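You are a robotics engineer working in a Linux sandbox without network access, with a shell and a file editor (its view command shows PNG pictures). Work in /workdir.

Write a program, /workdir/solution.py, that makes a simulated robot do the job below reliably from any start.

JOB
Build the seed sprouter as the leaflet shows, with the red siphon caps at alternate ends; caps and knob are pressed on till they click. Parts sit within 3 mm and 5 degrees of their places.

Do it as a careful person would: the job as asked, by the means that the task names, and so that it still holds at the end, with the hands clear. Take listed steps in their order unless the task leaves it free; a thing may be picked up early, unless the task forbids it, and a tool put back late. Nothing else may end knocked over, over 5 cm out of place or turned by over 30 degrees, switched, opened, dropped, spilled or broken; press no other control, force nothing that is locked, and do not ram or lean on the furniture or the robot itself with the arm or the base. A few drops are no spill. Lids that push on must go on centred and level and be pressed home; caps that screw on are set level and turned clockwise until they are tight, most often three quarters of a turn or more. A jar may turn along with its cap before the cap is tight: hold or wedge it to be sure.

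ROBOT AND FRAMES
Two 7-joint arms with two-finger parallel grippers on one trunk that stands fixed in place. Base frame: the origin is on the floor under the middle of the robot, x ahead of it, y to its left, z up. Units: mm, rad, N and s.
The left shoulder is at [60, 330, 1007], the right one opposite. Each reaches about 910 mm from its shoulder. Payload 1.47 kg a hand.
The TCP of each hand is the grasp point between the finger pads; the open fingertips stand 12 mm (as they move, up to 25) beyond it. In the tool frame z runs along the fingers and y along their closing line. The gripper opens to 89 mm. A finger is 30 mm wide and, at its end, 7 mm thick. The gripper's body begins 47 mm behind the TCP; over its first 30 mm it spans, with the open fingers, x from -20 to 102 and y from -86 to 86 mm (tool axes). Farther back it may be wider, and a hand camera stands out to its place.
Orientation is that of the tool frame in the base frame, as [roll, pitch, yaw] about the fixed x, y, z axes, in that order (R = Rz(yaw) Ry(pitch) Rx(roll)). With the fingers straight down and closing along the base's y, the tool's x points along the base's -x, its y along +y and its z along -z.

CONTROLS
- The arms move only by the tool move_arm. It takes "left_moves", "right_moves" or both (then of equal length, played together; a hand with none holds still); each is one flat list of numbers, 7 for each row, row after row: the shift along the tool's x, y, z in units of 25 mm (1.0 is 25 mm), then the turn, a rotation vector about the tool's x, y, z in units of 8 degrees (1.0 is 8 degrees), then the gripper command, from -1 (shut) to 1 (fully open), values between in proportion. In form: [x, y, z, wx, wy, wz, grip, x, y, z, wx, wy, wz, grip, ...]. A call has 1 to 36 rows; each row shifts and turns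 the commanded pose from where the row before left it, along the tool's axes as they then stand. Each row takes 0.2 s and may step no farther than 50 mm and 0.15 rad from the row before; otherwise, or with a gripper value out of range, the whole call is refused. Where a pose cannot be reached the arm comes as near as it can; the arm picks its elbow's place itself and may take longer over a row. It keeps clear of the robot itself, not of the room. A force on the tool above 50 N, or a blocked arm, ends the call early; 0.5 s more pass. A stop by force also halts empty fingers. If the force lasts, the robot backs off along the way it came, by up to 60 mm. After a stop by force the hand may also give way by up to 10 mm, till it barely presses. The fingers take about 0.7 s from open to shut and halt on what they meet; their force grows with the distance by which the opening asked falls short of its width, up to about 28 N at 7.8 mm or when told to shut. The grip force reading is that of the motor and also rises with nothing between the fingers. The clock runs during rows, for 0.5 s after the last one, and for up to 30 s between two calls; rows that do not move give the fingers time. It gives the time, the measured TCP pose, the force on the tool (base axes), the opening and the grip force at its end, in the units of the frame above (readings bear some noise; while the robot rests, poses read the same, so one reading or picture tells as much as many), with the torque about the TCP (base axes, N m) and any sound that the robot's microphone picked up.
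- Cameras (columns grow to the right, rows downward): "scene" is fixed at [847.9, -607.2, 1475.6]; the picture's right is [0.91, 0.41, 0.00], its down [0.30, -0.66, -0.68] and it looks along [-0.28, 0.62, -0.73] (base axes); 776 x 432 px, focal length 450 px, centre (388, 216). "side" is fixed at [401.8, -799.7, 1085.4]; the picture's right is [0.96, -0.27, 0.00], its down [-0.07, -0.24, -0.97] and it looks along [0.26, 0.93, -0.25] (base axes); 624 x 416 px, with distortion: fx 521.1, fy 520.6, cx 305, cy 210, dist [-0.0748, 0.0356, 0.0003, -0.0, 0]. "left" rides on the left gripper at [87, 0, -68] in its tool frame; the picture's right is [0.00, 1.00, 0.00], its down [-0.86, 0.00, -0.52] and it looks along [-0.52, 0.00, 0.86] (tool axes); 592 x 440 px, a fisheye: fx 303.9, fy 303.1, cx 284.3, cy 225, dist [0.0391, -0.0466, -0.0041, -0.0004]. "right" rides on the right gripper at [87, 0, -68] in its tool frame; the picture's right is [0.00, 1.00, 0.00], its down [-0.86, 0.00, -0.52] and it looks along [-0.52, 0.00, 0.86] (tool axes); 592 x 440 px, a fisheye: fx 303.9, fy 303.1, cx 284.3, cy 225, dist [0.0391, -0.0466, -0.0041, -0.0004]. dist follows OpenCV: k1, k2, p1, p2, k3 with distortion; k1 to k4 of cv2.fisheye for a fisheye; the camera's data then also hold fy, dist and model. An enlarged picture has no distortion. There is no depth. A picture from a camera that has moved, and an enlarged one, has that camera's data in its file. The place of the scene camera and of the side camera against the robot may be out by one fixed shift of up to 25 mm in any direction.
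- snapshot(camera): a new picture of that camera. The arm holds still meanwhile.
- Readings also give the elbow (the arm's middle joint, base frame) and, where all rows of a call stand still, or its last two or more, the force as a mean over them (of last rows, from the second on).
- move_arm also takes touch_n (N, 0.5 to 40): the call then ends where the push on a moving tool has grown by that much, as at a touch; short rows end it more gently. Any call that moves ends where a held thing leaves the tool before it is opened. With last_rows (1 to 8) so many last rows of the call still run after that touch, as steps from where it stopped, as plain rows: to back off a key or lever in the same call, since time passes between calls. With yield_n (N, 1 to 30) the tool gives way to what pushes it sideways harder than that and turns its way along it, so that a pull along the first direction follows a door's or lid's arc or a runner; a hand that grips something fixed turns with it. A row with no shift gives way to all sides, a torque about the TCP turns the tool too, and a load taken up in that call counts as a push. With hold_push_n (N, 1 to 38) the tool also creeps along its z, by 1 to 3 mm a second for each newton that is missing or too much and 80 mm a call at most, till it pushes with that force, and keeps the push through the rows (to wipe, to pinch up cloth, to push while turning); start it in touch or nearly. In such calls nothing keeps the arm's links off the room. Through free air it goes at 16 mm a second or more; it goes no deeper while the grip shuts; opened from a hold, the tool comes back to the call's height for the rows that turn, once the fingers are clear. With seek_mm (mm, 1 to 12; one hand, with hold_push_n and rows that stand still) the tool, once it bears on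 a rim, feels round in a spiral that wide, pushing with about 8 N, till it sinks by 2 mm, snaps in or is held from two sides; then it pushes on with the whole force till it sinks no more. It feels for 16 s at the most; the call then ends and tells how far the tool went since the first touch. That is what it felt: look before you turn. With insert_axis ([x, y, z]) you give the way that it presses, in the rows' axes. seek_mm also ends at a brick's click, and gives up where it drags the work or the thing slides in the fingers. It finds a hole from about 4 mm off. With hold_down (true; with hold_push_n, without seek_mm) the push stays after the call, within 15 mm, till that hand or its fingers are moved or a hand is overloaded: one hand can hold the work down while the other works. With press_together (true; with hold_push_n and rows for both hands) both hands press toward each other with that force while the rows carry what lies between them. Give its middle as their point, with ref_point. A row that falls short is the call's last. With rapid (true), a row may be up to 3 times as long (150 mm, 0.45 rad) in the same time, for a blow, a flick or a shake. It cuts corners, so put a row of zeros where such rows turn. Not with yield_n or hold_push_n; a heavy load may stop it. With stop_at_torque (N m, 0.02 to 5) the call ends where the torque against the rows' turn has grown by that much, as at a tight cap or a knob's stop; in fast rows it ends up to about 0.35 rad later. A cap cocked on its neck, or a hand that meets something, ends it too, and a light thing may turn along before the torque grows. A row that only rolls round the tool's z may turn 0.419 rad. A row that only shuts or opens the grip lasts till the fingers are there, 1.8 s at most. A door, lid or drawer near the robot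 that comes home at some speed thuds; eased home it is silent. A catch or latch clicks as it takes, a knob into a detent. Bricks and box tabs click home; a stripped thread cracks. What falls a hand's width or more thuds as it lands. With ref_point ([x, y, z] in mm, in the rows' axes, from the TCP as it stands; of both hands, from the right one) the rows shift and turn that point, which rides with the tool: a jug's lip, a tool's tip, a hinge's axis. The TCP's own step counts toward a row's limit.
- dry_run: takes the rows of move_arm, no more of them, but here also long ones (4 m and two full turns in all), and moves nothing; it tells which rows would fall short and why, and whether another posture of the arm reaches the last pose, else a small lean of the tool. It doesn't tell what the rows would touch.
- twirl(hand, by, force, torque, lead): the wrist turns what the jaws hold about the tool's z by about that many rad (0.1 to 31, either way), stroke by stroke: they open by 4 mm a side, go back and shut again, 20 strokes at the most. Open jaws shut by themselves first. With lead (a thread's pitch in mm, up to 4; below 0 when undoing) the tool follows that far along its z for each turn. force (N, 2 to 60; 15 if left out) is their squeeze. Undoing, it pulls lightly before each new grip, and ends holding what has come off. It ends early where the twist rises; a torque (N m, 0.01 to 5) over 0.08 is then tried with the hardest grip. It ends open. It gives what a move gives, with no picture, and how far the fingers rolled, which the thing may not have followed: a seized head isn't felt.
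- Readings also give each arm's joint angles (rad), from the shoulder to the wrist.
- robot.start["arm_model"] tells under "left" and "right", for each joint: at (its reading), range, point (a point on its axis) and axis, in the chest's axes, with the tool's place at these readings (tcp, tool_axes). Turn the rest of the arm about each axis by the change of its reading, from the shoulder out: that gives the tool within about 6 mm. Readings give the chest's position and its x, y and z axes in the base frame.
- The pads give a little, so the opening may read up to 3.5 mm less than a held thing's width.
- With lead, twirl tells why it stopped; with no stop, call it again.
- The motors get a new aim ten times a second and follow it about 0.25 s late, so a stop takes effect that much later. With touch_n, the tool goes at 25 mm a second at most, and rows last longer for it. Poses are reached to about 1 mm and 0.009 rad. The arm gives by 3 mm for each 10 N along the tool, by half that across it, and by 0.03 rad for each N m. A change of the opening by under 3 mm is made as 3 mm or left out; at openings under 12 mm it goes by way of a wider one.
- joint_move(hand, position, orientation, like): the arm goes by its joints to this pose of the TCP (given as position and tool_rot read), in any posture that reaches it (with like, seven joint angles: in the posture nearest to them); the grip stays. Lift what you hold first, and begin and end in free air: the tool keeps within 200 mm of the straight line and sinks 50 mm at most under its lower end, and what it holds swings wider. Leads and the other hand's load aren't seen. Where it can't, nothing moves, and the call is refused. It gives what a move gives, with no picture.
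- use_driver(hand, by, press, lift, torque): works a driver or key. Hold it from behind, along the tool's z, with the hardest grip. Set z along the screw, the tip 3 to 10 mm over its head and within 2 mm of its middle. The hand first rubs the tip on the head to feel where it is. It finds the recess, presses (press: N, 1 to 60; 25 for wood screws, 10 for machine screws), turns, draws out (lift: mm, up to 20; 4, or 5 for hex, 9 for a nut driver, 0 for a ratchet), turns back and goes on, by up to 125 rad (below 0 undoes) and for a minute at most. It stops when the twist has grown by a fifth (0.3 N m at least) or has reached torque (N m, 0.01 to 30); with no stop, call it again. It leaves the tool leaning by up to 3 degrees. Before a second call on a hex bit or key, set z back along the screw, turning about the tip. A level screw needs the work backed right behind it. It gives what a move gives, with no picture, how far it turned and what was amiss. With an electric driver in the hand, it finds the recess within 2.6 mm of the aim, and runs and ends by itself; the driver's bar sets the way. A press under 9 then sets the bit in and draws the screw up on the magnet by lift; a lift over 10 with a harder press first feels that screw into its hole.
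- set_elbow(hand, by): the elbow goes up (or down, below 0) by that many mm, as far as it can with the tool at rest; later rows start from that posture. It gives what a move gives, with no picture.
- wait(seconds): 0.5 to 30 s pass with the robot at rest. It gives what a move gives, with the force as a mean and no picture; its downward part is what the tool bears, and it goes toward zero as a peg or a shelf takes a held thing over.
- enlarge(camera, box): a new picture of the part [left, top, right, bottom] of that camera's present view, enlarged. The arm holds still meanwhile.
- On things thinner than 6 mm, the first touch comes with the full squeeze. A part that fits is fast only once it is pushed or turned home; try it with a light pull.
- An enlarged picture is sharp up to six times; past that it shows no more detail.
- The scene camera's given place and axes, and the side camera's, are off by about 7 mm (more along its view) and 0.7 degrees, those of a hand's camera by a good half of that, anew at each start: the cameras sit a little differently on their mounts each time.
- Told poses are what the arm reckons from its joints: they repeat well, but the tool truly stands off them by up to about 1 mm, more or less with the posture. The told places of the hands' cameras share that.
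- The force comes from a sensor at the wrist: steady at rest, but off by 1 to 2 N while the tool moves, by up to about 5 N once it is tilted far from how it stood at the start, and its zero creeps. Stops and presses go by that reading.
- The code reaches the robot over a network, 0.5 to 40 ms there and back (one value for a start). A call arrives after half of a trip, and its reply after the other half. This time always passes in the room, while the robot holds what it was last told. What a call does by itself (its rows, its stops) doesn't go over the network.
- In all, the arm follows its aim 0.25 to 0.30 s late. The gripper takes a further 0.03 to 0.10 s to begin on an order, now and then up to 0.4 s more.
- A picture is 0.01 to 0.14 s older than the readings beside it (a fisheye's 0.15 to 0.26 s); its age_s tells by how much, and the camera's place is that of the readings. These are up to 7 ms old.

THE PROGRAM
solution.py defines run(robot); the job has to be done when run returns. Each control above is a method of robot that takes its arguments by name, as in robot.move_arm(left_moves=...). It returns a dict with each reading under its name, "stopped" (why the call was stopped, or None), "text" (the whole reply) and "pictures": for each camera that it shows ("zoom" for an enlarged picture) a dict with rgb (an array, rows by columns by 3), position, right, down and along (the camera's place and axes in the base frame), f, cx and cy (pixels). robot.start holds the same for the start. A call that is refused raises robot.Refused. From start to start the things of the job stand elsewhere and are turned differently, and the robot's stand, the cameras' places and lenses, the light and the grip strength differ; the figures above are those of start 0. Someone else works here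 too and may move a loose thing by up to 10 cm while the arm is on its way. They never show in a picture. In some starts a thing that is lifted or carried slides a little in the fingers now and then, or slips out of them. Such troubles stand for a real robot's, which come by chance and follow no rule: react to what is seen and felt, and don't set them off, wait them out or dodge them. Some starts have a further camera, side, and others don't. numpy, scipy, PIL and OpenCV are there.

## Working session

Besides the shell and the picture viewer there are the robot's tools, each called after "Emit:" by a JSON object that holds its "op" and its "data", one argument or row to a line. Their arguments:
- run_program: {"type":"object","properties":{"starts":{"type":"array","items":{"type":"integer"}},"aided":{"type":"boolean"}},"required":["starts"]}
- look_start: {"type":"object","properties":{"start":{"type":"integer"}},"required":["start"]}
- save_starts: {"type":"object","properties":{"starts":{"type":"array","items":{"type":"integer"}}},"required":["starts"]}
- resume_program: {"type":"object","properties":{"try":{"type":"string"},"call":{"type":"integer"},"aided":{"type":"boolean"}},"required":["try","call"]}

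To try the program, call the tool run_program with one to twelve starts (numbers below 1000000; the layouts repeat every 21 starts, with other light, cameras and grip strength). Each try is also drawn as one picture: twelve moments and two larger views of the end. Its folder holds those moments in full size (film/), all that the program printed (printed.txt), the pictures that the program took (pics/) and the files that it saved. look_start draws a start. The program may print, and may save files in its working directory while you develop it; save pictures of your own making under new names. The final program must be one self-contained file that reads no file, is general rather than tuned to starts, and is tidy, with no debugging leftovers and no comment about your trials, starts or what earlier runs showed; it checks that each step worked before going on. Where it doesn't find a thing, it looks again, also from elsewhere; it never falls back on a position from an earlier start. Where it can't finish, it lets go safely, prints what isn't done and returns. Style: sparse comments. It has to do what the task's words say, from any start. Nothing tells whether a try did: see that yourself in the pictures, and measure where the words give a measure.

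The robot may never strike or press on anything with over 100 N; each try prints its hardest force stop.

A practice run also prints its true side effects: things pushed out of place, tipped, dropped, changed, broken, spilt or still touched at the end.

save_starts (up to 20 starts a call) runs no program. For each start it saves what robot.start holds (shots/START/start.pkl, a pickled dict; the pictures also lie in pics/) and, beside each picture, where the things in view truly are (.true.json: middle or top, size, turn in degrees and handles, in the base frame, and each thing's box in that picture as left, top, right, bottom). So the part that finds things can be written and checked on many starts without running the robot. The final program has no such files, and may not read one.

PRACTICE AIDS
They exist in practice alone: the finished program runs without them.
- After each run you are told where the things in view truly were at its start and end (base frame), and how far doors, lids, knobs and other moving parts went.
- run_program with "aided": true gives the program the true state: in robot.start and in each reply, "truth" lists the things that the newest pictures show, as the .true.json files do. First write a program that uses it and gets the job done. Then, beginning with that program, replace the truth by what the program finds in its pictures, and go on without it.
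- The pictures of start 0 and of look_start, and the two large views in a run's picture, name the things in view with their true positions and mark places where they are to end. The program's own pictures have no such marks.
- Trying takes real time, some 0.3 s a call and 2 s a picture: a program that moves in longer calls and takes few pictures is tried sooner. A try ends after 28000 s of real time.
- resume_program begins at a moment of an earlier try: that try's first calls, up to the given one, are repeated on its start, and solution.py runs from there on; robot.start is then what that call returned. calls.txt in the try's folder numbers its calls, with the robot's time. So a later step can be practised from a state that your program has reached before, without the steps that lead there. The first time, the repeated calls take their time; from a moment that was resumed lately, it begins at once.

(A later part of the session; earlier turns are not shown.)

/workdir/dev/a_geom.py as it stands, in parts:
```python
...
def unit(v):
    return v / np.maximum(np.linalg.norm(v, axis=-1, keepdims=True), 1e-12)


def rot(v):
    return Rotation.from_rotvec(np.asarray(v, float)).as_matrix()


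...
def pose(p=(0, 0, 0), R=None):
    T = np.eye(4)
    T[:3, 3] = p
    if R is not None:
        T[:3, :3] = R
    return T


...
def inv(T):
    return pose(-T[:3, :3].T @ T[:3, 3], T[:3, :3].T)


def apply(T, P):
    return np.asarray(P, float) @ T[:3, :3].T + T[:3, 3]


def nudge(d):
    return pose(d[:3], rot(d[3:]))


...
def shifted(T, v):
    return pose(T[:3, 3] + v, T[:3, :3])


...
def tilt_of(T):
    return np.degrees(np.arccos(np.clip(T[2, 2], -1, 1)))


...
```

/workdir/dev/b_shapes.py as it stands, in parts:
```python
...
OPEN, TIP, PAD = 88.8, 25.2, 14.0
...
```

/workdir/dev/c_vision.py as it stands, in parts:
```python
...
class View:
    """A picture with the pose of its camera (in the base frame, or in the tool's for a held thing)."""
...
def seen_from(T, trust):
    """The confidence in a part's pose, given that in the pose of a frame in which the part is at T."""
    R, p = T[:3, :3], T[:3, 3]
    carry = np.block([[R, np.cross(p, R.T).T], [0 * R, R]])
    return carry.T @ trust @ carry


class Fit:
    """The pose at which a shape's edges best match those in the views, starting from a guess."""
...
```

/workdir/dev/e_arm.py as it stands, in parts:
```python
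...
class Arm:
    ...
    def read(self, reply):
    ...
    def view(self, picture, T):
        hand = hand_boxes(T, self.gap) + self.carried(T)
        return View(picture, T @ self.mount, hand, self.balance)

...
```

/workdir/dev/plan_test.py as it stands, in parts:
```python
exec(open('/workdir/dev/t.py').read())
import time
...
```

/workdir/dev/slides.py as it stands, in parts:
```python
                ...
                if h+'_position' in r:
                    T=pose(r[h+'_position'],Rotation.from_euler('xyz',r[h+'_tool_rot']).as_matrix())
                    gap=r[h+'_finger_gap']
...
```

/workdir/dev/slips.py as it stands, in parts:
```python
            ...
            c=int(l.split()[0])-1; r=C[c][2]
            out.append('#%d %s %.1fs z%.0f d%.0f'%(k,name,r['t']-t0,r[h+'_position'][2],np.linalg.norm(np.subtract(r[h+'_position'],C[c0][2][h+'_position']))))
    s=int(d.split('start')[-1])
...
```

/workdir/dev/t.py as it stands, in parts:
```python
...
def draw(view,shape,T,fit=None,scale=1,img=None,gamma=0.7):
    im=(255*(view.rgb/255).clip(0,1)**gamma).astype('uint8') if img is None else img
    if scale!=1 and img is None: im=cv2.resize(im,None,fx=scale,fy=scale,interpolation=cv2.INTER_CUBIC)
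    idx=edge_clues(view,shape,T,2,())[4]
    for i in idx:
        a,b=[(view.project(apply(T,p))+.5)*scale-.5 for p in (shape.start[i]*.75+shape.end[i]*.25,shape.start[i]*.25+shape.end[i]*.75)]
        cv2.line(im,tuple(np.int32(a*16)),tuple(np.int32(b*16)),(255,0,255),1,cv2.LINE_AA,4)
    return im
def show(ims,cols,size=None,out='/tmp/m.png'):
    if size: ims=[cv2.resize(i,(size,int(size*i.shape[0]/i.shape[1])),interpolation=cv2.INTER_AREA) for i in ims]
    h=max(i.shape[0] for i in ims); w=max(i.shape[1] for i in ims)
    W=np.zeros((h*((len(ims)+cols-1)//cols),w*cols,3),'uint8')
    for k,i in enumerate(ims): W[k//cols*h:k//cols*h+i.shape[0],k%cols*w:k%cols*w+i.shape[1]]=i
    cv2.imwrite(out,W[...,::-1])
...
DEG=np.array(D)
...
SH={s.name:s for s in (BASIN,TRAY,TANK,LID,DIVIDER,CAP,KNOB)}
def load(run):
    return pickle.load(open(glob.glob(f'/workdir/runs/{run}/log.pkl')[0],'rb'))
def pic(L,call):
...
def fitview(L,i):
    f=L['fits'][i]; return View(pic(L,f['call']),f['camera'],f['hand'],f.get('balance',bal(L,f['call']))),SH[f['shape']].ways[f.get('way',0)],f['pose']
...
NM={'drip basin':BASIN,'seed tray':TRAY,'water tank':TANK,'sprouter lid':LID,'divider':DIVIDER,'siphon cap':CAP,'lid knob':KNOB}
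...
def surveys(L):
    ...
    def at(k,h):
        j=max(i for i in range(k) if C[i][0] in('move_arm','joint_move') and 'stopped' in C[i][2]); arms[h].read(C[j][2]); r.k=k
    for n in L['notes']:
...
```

View /tmp/m.png

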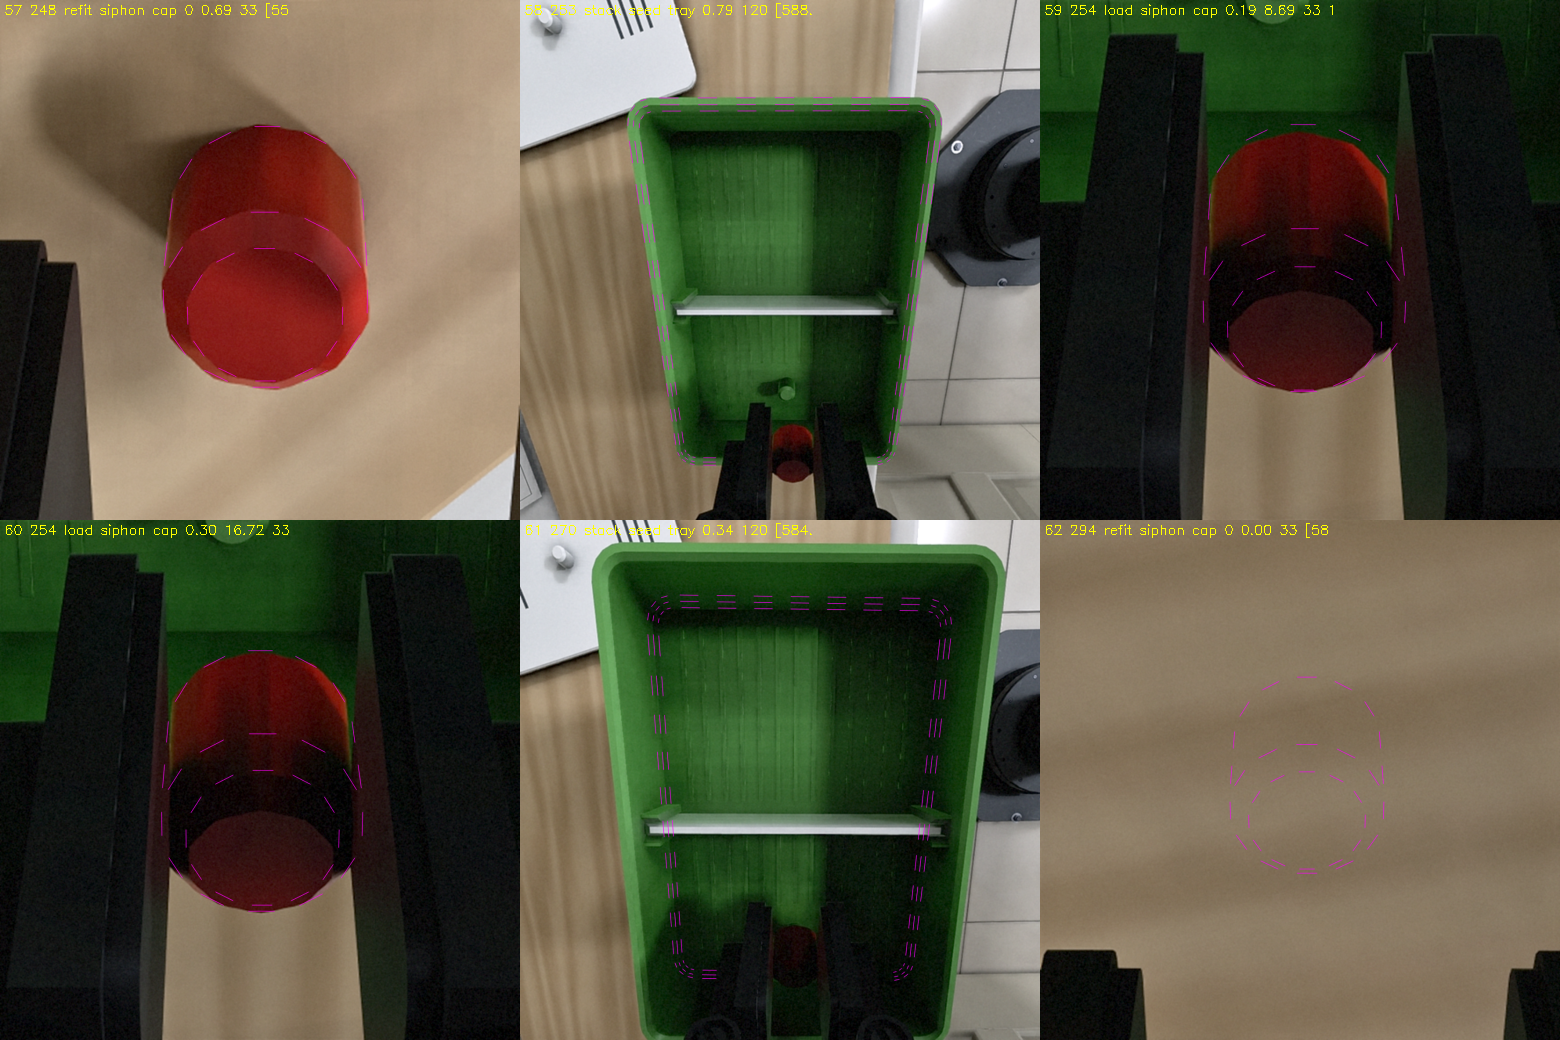

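```bash
cd /workdir; cat > /tmp/c1.py <<'E'
exec(open('/workdir/dev/t.py').read())
S=[]
for d in sorted(glob.glob('/workdir/runs/02[0-9]_*')+glob.glob('/workdir/runs/01[5-9]_*')):
    try: L=pickle.load(open(d+'/log.pkl','rb'))
    except: continue
    C=L['calls']; F=L['fits']
    idx=[i for i,f in enumerate(F) if f['line'].split()[1]=='load']
    for i,j in zip(idx[::2],idx[1::2]):
        f=F[i]
        if f['call']!=F[j]['call'] or f['call'] is None: continue
        sh=SH[f['shape']].ways[f.get('way',0)]
        if 'balance' not in f: continue
        w=f['line'].replace('[',' ').replace(']',' ').split(); off=np.array(w[-7:-1],float)
        h=C[f['call']][1]['camera']
        k=max(q for q in range(f['call']) if C[q][0] in('move_arm','joint_move') and 'stopped' in C[q][2])
        tcp=pose(C[k][2][h+'_position'],Rotation.from_euler('xyz',C[k][2][h+'_tool_rot']).as_matrix())
        # held before the fit
        K=pose((0,0,7-TIP)); Dm=nudge(off/DEG)
        held=inv(K)@inv(Dm)@K@inv(tcp)@f['pose']
        p=apply(f['pose'],sh.middle)
        T=[t for t in C[f['call']][2].get('truth',[]) if NM.get(t['name']) is sh.kind and np.linalg.norm(t['centre']-p)<25 and t['centre'][2]>p[2]-20]
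        if not T: continue
        t=min(T,key=lambda t:np.linalg.norm(t['centre']-p))
        v=fitview(L,i)[0]
        S.append(dict(run=d.split('/')[-1],i=i,name=sh.name,way=f.get('way',0),picture=v.picture,camera=v.camera,hand=v.hand,balance=v.balance,tcp=tcp,held=held,truth=t,fits=[f['pose'],F[j]['pose']],lines=[f['line'],F[j]['line']]))
print(len(S),S[5]['truth'])
pickle.dump(S,open('/tmp/loads.pkl','wb'))
for s in S:
    sh=SH[s['name']].ways[s['way']]
    e=[(s['truth']['centre']-apply(P,sh.middle))@s['tcp'][:3,:3] for P in [s['tcp']@s['held'],*s['fits']]]
    if sh.half[0]<20 and (np.linalg.norm(e[0])>2.6 or 'zz' in s['run']):
        print(s['run'],s['i'],s['name'],s['way'],*[x.round(1) for x in e],'|',s['lines'][0].split('[')[0].split()[-4:-2],s['lines'][1].split('[')[0].split()[-4:-2],s['lines'][1].split('[')[1][:32],s['truth'].get('size'))
E
python3 /tmp/c1.py
```

```text
1017 {'name': 'seed tray', 'centre': [578.0, 100.0, 901.0], 'size': [136.0, 96.0, 38.0], 'yaw': 90.0, 'tilt': 1, 'foot_top_z': [881.0, 922.0]}
019_start14 99 knob 1 [-2.5 -0.1  1.9] [-2.2  0.   1.5] [-2.   0.   1.3] | ['0.57', '67.41'] ['0.58', '72.03'] -0.5 -0.1 0.6 0.3 -0.2 -0.0] <10 [26.0, 26.0, 22.0]
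019_start6 2 knob 0 [-1.8  0.  -2.2] [-1.7 -0.1 -2.1] [-1.6  0.1  1.3] | ['0.11', '5.19'] ['0.58', '44.73'] -0.2 -0.1 -3.6 0.1 2.3 0.0] <3> [26.0, 26.0, 22.0]
020_start101 99 knob 0 [-1.7  0.2  2.4] [-1.7  0.2  2.4] [-1.3  0.2  2.1] | ['0.68', '55.07'] ['0.68', '54.51'] -0.4 0.0 0.2 0.2 0.9 0.0] <100> [26.0, 26.0, 22.0]
020_start101 102 knob 0 [-1.6 -0.4  2.8] [-1.6 -0.4  2.8] [-1.6 -0.4  2.8] | ['0.72', '58.12'] ['0.72', '57.75'] -0.0 0.0 0.0 0.1 -0.1 0.0] <103> [26.0, 26.0, 22.0]
020_start103 93 knob 0 [-0.3 -0.1  3.6] [-1.8 -0.1  2.5] [-1.4 -0.1  2.1] | ['0.69', '38.28'] ['0.73', '59.56'] 1.0 -0.0 1.4 0.0 0.6 -0.0] <94> [26.0, 26.0, 22.0]
020_start14 91 knob 1 [-1.9  0.4  2.4] [-2.   0.4  1.8] [-1.9  0.4  1.7] | ['0.63', '71.29'] ['0.63', '75.89'] -0.1 -0.0 0.7 0.6 -0.3 0.0] <92> [26.0, 26.0, 22.0]
020_start19 20 divider 0 [ 4.6 -0.5 -2.6] [ 4.6 -0.7 -2.5] [ 0.4 -0.6  0.3] | ['0.37', '32.24'] ['0.52', '49.04'] 4.2 0.1 -3.0 0.2 -0.2 -0.0] <21> [3.0, 89.0, 24.0]
020_start19 89 knob 0 [-0.4  0.1  3.1] [-1.8  0.1  2.5] [-1.6  0.1  2.2] | ['0.70', '50.13'] ['0.69', '58.50'] 1.1 -0.0 0.8 0.0 0.9 -0.0] <90> [26.0, 26.0, 22.0]
023_start6 37 divider 0 [ 2.6  0.1 -4.5] [ 1.7  0.3 -4.5] [ 1.1  0.1 -1.6] | ['0.54', '40.12'] ['0.60', '47.24'] 2.1 -0.0 -2.9 -0.4 -4.8 -0.4] <3 [3.0, 89.0, 24.0]
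023_start6 78 divider 0 [ 4.4  0.2 -6.3] [ 4.  -0.3 -6.3] [ 2.2 -0.2 -4.1] | ['0.36', '24.22'] ['0.52', '39.89'] 0.7 0.2 -2.3 -0.9 7.0 -0.3] <79> [3.0, 89.0, 24.0]
023_start6 81 divider 0 [ 1.6  0.  -3.9] [ 1.6  0.  -3.9] [ 1.3  0.  -3.2] | ['0.52', '44.01'] ['0.53', '44.47'] 0.3 -0.0 -0.7 -0.2 -0.0 -0.1] <8 [3.0, 89.0, 24.0]
024_start111 54 divider 0 [1.1 0.3 3.4] [0.6 0.1 3.4] [-0.2  0.1  2.9] | ['0.52', '40.93'] ['0.57', '46.41'] 1.0 0.2 0.5 0.3 2.3 -0.0] <55> [3.0, 89.0, 24.0]
024_start111 57 divider 0 [0.1 0.  3.2] [0.  0.  3.2] [0.3 0.1 2.4] | ['0.54', '46.60'] ['0.56', '46.58'] -0.3 -0.0 0.9 0.0 0.3 -0.0] <58> [3.0, 89.0, 24.0]
024_start6 2 knob 0 [-1.7 -0.1  1.9] [-2.5 -0.   1.8] [-2.6 -0.   1.9] | ['0.49', '32.99'] ['0.52', '36.15'] 0.9 -0.1 0.1 0.2 -0.4 0.1] <3> [26.0, 26.0, 22.0]
027_start119 104 knob 1 [-1.5  0.3  2.2] [-1.5  0.2  1.9] [-1.4  0.2  1.8] | ['0.55', '65.65'] ['0.56', '68.63'] -0.1 0.0 0.5 0.5 -0.2 -0.0] <105 [26.0, 26.0, 22.0]
027_start17 60 divider 0 [ 0.1 -0.2  2.7] [-1.  -0.2  2.6] [-0.1 -0.2  0. ] | ['0.48', '41.03'] ['0.52', '46.13'] 0.1 0.0 2.6 0.2 0.5 0.2] <61> [3.0, 89.0, 24.0]
028_start129 19 divider 0 [ 2.8  0.1 -2.6] [ 2.7 -0.1 -2.5] [ 0.9  0.1 -1.2] | ['0.43', '31.07'] ['0.47', '37.07'] 2.4 0.1 -1.3 0.4 -4.1 0.2] <20> [3.0, 89.0, 24.0]
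028_start129 38 divider 0 [-1.3  0.4  2.5] [-1.7  0.5  2.4] [-2.   0.5  3.3] | ['0.46', '39.09'] ['0.41', '38.02'] 0.8 -0.1 -0.8 0.2 -0.7 0.2] <39> [3.0, 89.0, 24.0]
028_start135 15 divider 1 [-3.1 -0.3  0.1] [-1.2 -0.4  0.5] [-0.4 -0.4 -0.2] | ['0.60', '28.01'] ['0.68', '39.56'] -2.6 -0.0 0.9 -1.0 -1.3 -0.1] <1 [3.0, 89.0, 24.0]
029_start148 59 siphon cap 0 [-6.7 -0.6  4.6] [-6.  -0.7  4.6] [-5.3 -0.5  4. ] | ['0.19', '8.69'] ['0.30', '16.72'] -1.1 -0.1 1.2 0.1 -7.3 0.1] <60> [16.0, 16.0, 16.0]
029_start153 18 divider 0 [0.  0.  3.3] [-0.7 -0.3  3.2] [ 0.5 -0.2  0.2] | ['0.49', '43.80'] ['0.56', '50.32'] -0.4 0.3 3.1 0.1 -0.2 -0.2] <19> [3.0, 89.0, 24.0]
```

```bash
cd /workdir; cat > /tmp/c2.py <<'E'
exec(open('/workdir/dev/t.py').read())
import time
S=pickle.load(open('/tmp/loads.pkl','rb'))
import collections
sc=collections.defaultdict(list)
for s in S: sc[s['name'],s['way']].append(max(float(l.split('[')[0].split()[-4]) for l in s['lines']))
for k,v in sc.items(): print(k,len(v),np.percentile(v,[0,1,5,20,50]).round(2))
K=pose((0,0,7-TIP))
def fits(s,held,starts):
    sh=SH[s['name']].ways[s['way']]; view=View(s['picture'],s['camera'],s['hand'],s['balance'])
    guess=s['tcp']@held; pinch=K@held
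    def one(x,z,pitch,reaches,start=None,tries=60):
        return Fit([view],sh,guess,seen_from(pinch,np.diag(np.r_[x,0.4,z,np.radians([0.7,pitch,0.7])]**-2.0)),reaches,start=start,tries=tries)
    out=[one(0.7,0.3,0.8,(2,1.5,1)),one(4,4,9,(10,7,5,3,1.5,1))]
    sight=unit(apply(guess,sh.middle)-view.eye)
    for d in starts: out.append(one(4,4,9,(5,3,1.5,1),shifted(guess,sight*d),30))
    return sh,out
s=[s for s in S if s['run']=='029_start148' and s['i']==59][0]
sh,F=fits(s,s['held'],(-8,-4,4,8))
for f in F: print(round(f.score,2),round(f.merit,1),(s['truth']['centre']-apply(f.pose,sh.middle))@s['tcp'][:3,:3],tilt_of(f.pose))
print(s['truth'])
E
python3 /tmp/c2.py
```

```text
('divider', 1) 6 [0.68 0.68 0.68 0.68 0.76]
('divider', 0) 215 [0.43 0.44 0.46 0.5  0.53]
('siphon cap', 0) 257 [0.16 0.21 0.25 0.3  0.36]
('seed tray', 0) 218 [0.5  0.52 0.55 0.61 0.66]
('water tank', 0) 65 [0.52 0.53 0.56 0.6  0.66]
('lid', 0) 105 [0.3  0.43 0.57 0.62 0.67]
('knob', 0) 77 [0.46 0.48 0.52 0.63 0.69]
('drip basin', 0) 69 [0.53 0.54 0.56 0.59 0.63]
('knob', 1) 4 [0.56 0.56 0.56 0.56 0.57]
('siphon cap', 2) 1 [0.49 0.49 0.49 0.49 0.49]
0.2 9.0 [-6.17 -0.41  4.66] 0.6765281202924226
0.3 16.7 [-5.43 -0.53  4.09] 7.739651969384019
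0.3 17.0 [-5.35 -0.54  4.02] 7.617844312465531
0.34 18.0 [-5.33 -0.56  3.97] 7.7002806927244185
0.3 17.0 [-5.41 -0.53  4.06] 7.750991644484578
0.3 16.9 [-5.28 -0.55  3.95] 7.586048404108783
{'name': 'siphon cap', 'centre': [587.0, 99.0, 913.0], 'size': [16.0, 16.0, 16.0], 'yaw': -145.0, 'tilt': 8, 'foot_top_z': [903.0, 922.0]}
```

```bash
cd /workdir; cat >> /tmp/c2.py <<'E'
view=View(s['picture'],s['camera'],s['hand'],s['balance']); ims=[]
print(s['tcp'],s['held'])
for ang in (-8,8):
    T=pose(s['truth']['centre'],rot(s['tcp'][:3,1]*np.radians(ang)))@pose(-sh.middle)
    f=Fit([view],sh,T,seen_from(K@s['held'],np.diag(np.r_[2,0.4,2,np.radians([0.7,4,0.7])]**-2.0)),(2,1.5,1))
    print(ang,round(f.score,2),round(f.merit,1),(s['truth']['centre']-apply(f.pose,sh.middle))@s['tcp'][:3,:3],tilt_of(f.pose))
    ims.append(draw(view,sh,T,gamma=.45))
ims.append(draw(view,sh,F[1].pose,gamma=.45))
caps=[q for q in S if q['name']=='siphon cap' and q['way']==0]
for q in caps[10::90]: ims.append(draw(View(q['picture'],q['camera'],q['hand'],q['balance']),sh,q['fits'][0],gamma=.45))
show(ims,3,560)
E
python3 /tmp/c2.py | tail -11
```

```text
0.3 16.9 [-5.28 -0.55  3.95] 7.586048404108783
{'name': 'siphon cap', 'centre': [587.0, 99.0, 913.0], 'size': [16.0, 16.0, 16.0], 'yaw': -145.0, 'tilt': 8, 'foot_top_z': [903.0, 922.0]}
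[[ -0.02  -1.     0.   586.1 ]
 [ -0.99   0.02  -0.14  90.9 ]
 [  0.14  -0.    -0.99 939.6 ]
 [  0.     0.     0.     1.  ]] [[ 0.7  -0.7   0.14 -6.17]
 [-0.71 -0.71 -0.   -0.01]
 [ 0.1  -0.1  -0.99 28.55]
 [ 0.    0.    0.    1.  ]]
-8 0.23 12.0 [ 0.65 -0.52 -1.03] 7.879347322042339
8 0.36 21.5 [ 0.13 -0.63 -0.69] 9.847933304467329
```

View /tmp/m.png

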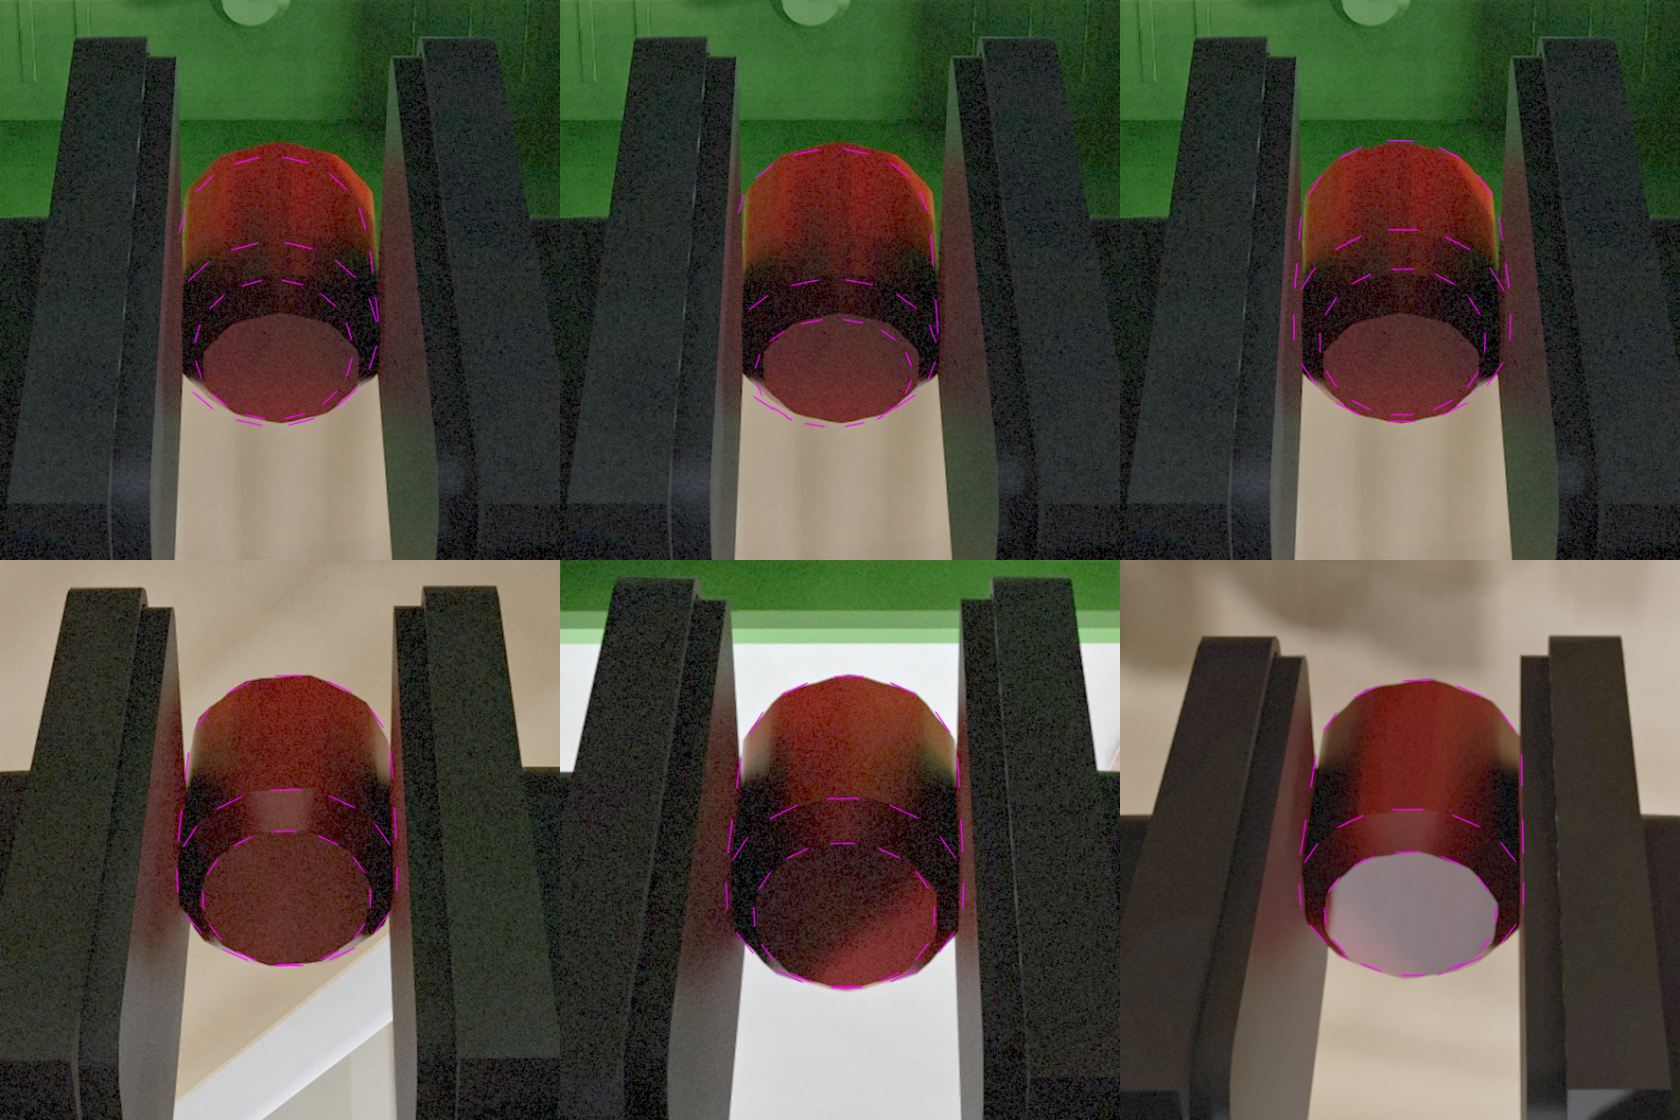

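```bash
cd /workdir; cat > /tmp/c3.py <<'E'
exec(open('/workdir/dev/t.py').read())
import time
S=pickle.load(open('/tmp/loads.pkl','rb'))
K=pose((0,0,7-TIP)); _like=likeness
def likeness(rgb,colour):
    if colour=='rb': return np.maximum(_like(rgb,'red'),_like(rgb,'black'))
    if colour=='gb': return np.maximum(_like(rgb,'green'),_like(rgb,'black'))
    if colour=='any': return np.ones(rgb.shape[:-1])
    return _like(rgb,colour)
def run(s,held,colour,starts,view):
    sh=copy.copy(SH[s['name']].ways[s['way']]); sh.colour=colour or sh.colour
    guess=s['tcp']@held; pinch=K@held
    def one(x,z,pitch,reaches,start=None,tries=60):
        return Fit([view],sh,guess,seen_from(pinch,np.diag(np.r_[x,0.4,z,np.radians([0.7,pitch,0.7])]**-2.0)),reaches,start=start,tries=tries)
    near=one(0.7,0.3,0.8,(2,1.5,1)); wide=[one(4,4,9,(10,7,5,3,1.5,1))]
    sight=unit(apply(guess,sh.middle)-view.eye)
    for d in starts: wide.append(one(4,4,9,(6,4,2,1.5,1),shifted(guess,sight*d),40))
    w=max(wide,key=lambda f:f.merit)
    return w if w.merit>near.merit*1.2+2 else near
name=sys.argv[1]; step=int(sys.argv[2])
Q=[s for s in S if s['name']==name and s['way']==0][::step]
odd=[s for s in S if s['run']=='029_start148' and s['i']==59 and s['name']==name]
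for colour,starts in eval(sys.argv[3]):
    rng=np.random.default_rng(1); E=[];E0=[];t0=time.time()
    for s in odd+Q:
        view=View(s['picture'],s['camera'],s['hand'],s['balance']); sh=SH[name]
        def err(f): return np.r_[(s['truth']['centre']-apply(f.pose,sh.middle))@s['tcp'][:3,:3],abs(tilt_of(f.pose)-s['truth']['tilt']),f.score]
        E0.append(err(run(s,s['held'],colour,starts,view)))
        if s in odd[:1] and not E: print('  odd',E0[0].round(2))
        d=np.r_[rng.uniform(-7,7),0,rng.uniform(-6,2),0,np.radians(rng.uniform(-12,12)),0]
        c=pose(apply(s['held'],sh.middle))
        E.append(err(run(s,c@nudge(d)@inv(c)@s['held'],colour,starts,view)))
    for lab,X in (('plain',np.array(E0[1:])),('slid',np.array(E[1:]))):
        n=np.hypot(X[:,0],X[:,2])
        print(colour,starts,lab,len(X),'mean',X[:,[0,2]].mean(0).round(2),'pos50/90/max',np.percentile(n,[50,90,100]).round(1),'>2.5:',(n>2.5).sum(),'tilt',np.percentile(X[:,3],[50,90,100]).round(1),'score',np.percentile(X[:,4],[0,10,50]).round(2),'%.0fs'%(time.time()-t0),flush=True)
E
python3 /tmp/c3.py 'siphon cap' 3 "[(None,()),(None,(-6,6)),('rb',())]" > /tmp/o1 2>&1 & python3 /tmp/c3.py 'siphon cap' 3 "[('rb',(-6,6)),('any',()),('any',(-6,6))]" > /tmp/o2 2>&1; wait; cat /tmp/o1 /tmp/o2
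```

```text
  odd [-5.43 -0.53  4.09  0.26  0.3 ]
None () plain 86 mean [-0.2   0.32] pos50/90/max [0.7 1.5 6.8] >2.5: 1 tilt [0.3 0.6 0.9] score [0.16 0.27 0.34] 7s
None () slid 86 mean [-0.51  0.79] pos50/90/max [1.  2.1 9.5] >2.5: 6 tilt [ 0.4  3.4 11.9] score [0.12 0.27 0.35] 7s
  odd [-5.45 -0.52  4.09  0.21  0.32]
None (-6, 6) plain 86 mean [-0.21  0.32] pos50/90/max [0.7 1.5 6.8] >2.5: 1 tilt [0.3 0.6 0.9] score [0.16 0.27 0.34] 13s
None (-6, 6) slid 86 mean [-0.49  0.77] pos50/90/max [1.  2.1 9.5] >2.5: 7 tilt [ 0.4  2.6 17.5] score [0.12 0.27 0.35] 13s
  odd [-0.79 -0.53  0.21  0.22  0.6 ]
rb () plain 86 mean [-0.18  0.31] pos50/90/max [0.7 1.3 1.8] >2.5: 0 tilt [0.3 0.6 0.8] score [0.38 0.53 0.6 ] 7s
rb () slid 86 mean [-0.36  0.96] pos50/90/max [1.1 1.9 8.3] >2.5: 4 tilt [ 0.3  0.6 11.3] score [0.27 0.53 0.61] 7s
  odd [-0.78 -0.53  0.2   0.26  0.6 ]
rb (-6, 6) plain 86 mean [-0.18  0.31] pos50/90/max [0.7 1.3 1.8] >2.5: 0 tilt [0.3 0.6 0.8] score [0.38 0.53 0.6 ] 12s
rb (-6, 6) slid 86 mean [-0.45  0.84] pos50/90/max [1.  1.8 8.3] >2.5: 2 tilt [0.3 0.6 6.8] score [0.27 0.54 0.61] 12s
  odd [-0.77 -0.53  0.19  0.23  0.61]
any () plain 86 mean [-0.17  0.32] pos50/90/max [0.7 1.3 1.8] >2.5: 0 tilt [0.3 0.6 0.8] score [0.5  0.54 0.59] 8s
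any () slid 86 mean [-0.25  0.92] pos50/90/max [ 1.1  1.9 10.2] >2.5: 5 tilt [0.4 0.6 7.5] score [0.16 0.54 0.6 ] 8s
  odd [-0.77 -0.53  0.19  0.26  0.61]
any (-6, 6) plain 86 mean [-0.18  0.33] pos50/90/max [0.8 1.3 2. ] >2.5: 0 tilt [0.3 0.6 0.8] score [0.5  0.54 0.59] 12s
any (-6, 6) slid 86 mean [-0.37  0.84] pos50/90/max [1.1 1.9 9.5] >2.5: 4 tilt [0.4 0.6 7.5] score [0.24 0.54 0.6 ] 12s
```

```bash
cd /workdir; python3 - <<'E'
s=open('/tmp/c3.py').read()
s=s.replace("""for d in starts: wide.append(one(4,4,9,(6,4,2,1.5,1),shifted(guess,sight*d),40))""","""for d in starts: wide.append(one(4,4,9,(6,4,2,1.5,1),shifted(guess,sight*d if np.isscalar(d) else s['tcp'][:3,:3]@(d[0],0,d[1])),40))""")
s=s.replace("""'>2.5:',(n>2.5).sum(),""","""'>2.5:',X[n>2.5,4].round(2),""")
open('/tmp/c3.py','w').write(s)
E
G="((-5,0),(5,0),(-5,5),(0,5),(5,5))"
(python3 /tmp/c3.py 'siphon cap' 1 "[('rb',$G),('any',$G)]"; python3 /tmp/c3.py knob 1 "[(None,()),('gb',$G)]") > /tmp/o1 2>&1 & (python3 /tmp/c3.py knob 1 "[(None,$G),('any',$G)]"; python3 /tmp/c3.py divider 2 "[(None,()),(None,$G),('any',$G)]") > /tmp/o2 2>&1; wait; cat /tmp/o1 /tmp/o2 | sed 's/((-5.*5))/G/'
```

```text
  odd [-0.78 -0.53  0.2   0.22  0.6 ]
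rb G plain 257 mean [-0.14  0.29] pos50/90/max [0.7 1.3 2.1] >2.5: [] tilt [0.4 0.7 0.9] score [0.28 0.53 0.6 ] 55s
rb G slid 257 mean [-0.47  0.63] pos50/90/max [1.  1.7 3.6] >2.5: [0.46 0.46 0.63 0.46 0.49 0.42] tilt [ 0.4  0.7 10.2] score [0.3  0.54 0.61] 55s
  odd [-0.77 -0.53  0.19  0.24  0.61]
any G plain 257 mean [-0.13  0.3 ] pos50/90/max [0.7 1.3 2.1] >2.5: [] tilt [0.4 0.7 1. ] score [0.47 0.53 0.59] 56s
any G slid 257 mean [-0.54  0.72] pos50/90/max [1.  1.7 3.2] >2.5: [0.45 0.61 0.63] tilt [0.4 0.7 6.7] score [0.45 0.55 0.6 ] 56s
None () plain 76 mean [-0.07  0.41] pos50/90/max [0.7 1.5 2.2] >2.5: [] tilt [0.4 1.1 4. ] score [0.45 0.54 0.65] 7s
None () slid 76 mean [-0.13  0.47] pos50/90/max [0.6 1.9 7.2] >2.5: [0.58 0.45 0.73 0.45] tilt [ 1.1  3.5 13.6] score [0.45 0.54 0.66] 7s
gb G plain 76 mean [-0.05  0.39] pos50/90/max [0.7 1.4 2. ] >2.5: [] tilt [0.4 0.9 2.5] score [0.58 0.66 0.69] 19s
gb G slid 76 mean [0.03 0.36] pos50/90/max [0.6 1.5 2.5] >2.5: [0.73] tilt [0.7 2.3 3.8] score [0.56 0.66 0.7 ] 19s
None G plain 76 mean [-0.08  0.42] pos50/90/max [0.7 1.5 2. ] >2.5: [] tilt [0.4 0.9 3.8] score [0.48 0.56 0.65] 18s
None G slid 76 mean [-0.15  0.49] pos50/90/max [0.6 2.  7.3] >2.5: [0.49 0.44 0.73 0.49] tilt [ 1.1  3.5 13.8] score [0.44 0.56 0.66] 18s
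any G plain 76 mean [-0.04  0.39] pos50/90/max [0.7 1.4 1.9] >2.5: [] tilt [0.4 0.9 3. ] score [0.49 0.55 0.58] 19s
any G slid 76 mean [0.02 0.36] pos50/90/max [0.6 1.5 2.5] >2.5: [0.65] tilt [0.7 2.3 3.8] score [0.45 0.55 0.59] 19s
None () plain 107 mean [ 0.42 -0.01] pos50/90/max [0.7 1.6 4.8] >2.5: [0.54 0.52 0.52 0.49 0.46 0.49] tilt [0.4 0.7 7.7] score [0.43 0.47 0.52] 7s
None () slid 107 mean [0.19 1.31] pos50/90/max [1.1 5.5 9.6] >2.5: [0.53 0.51 0.43 0.44 0.41 0.39 0.45 0.51 0.36 0.5  0.52 0.58 0.4  0.36 0.41 0.46 0.54 0.5  0.5  0.41 0.54 0.39 0.45 0.56 0.46 0.52 0.44 0.53 0.49 0.33 0.23 0.52 0.34
 0.5  0.44] tilt [ 0.5  7.  11.6] score [0.23 0.42 0.5 ] 7s
None G plain 107 mean [0.4  0.02] pos50/90/max [0.7 1.5 4.6] >2.5: [0.52 0.52 0.49 0.46 0.49] tilt [0.4 0.6 7.7] score [0.43 0.47 0.52] 22s
None G slid 107 mean [-0.14  1.01] pos50/90/max [1.  4.5 7.3] >2.5: [0.53 0.43 0.45 0.48 0.45 0.51 0.5  0.52 0.58 0.36 0.41 0.54 0.5  0.46 0.54 0.45 0.56 0.46 0.53 0.44 0.53 0.49 0.51 0.56 0.5  0.52] tilt [ 0.5  6.3 11.6] score [0.36 0.46 0.52] 22s
any G plain 107 mean [ 0.44 -0.02] pos50/90/max [0.7 1.8 5.3] >2.5: [0.61 0.62 0.65 0.6  0.6  0.69] tilt [0.4 0.7 7.6] score [0.52 0.59 0.65] 22s
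any G slid 107 mean [-0.18  1.87] pos50/90/max [3.  7.1 9.6] >2.5: [0.59 0.53 0.55 0.59 0.5  0.44 0.52 0.57 0.63 0.55 0.41 0.52 0.61 0.5  0.62 0.51 0.5  0.44 0.68 0.63 0.55 0.59 0.55 0.59 0.5  0.59 0.58 0.6  0.51 0.7  0.52 0.5  0.55
 0.63 0.47 0.65 0.69 0.57 0.57 0.69 0.59 0.51 0.6  0.64 0.54 0.6  0.63 0.62 0.62 0.68 0.62 0.59 0.55 0.66 0.48 0.6  0.43 0.61 0.7  0.57 0.51 0.67 0.42 0.66] tilt [ 0.9  7.9 12.1] score [0.41 0.5  0.61] 22s
```

```bash
cd /workdir; ls; ls dev; wc -l dev/*.py solution.py; cat dev/build.sh
```

```text
__pycache__
dev
pics
runs
shots
solution.py
start0
a_geom.py
b_shapes.py
base0.py
build.sh
c_vision.py
collect.py
d_survey.py
e_arm.py
ends.py
exp.sh
f_plan.py
g_job.py
judge.py
layouts0.pkl
layouts1.pkl
mont.py
plan_test.py
slides.py
slips.py
survey_test.py
t.py
tracer.py
    89 dev/a_geom.py
   163 dev/b_shapes.py
    40 dev/base0.py
   189 dev/c_vision.py
    72 dev/collect.py
   216 dev/d_survey.py
   203 dev/e_arm.py
    18 dev/ends.py
   335 dev/f_plan.py
   536 dev/g_job.py
     8 dev/judge.py
    11 dev/mont.py
    43 dev/plan_test.py
    27 dev/slides.py
    19 dev/slips.py
    32 dev/survey_test.py
    89 dev/t.py
    90 dev/tracer.py
  1821 solution.py
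  4001 total
#!/bin/bash
# build.sh [final]
cd /workdir
if [ "$1" = final ]; then cat dev/[a-h]_*.py | grep -v '#dbg$' > solution.py; else cat dev/[a-h]_*.py dev/tracer.py > solution.py; fi
python3 -m py_compile solution.py && wc solution.py
```

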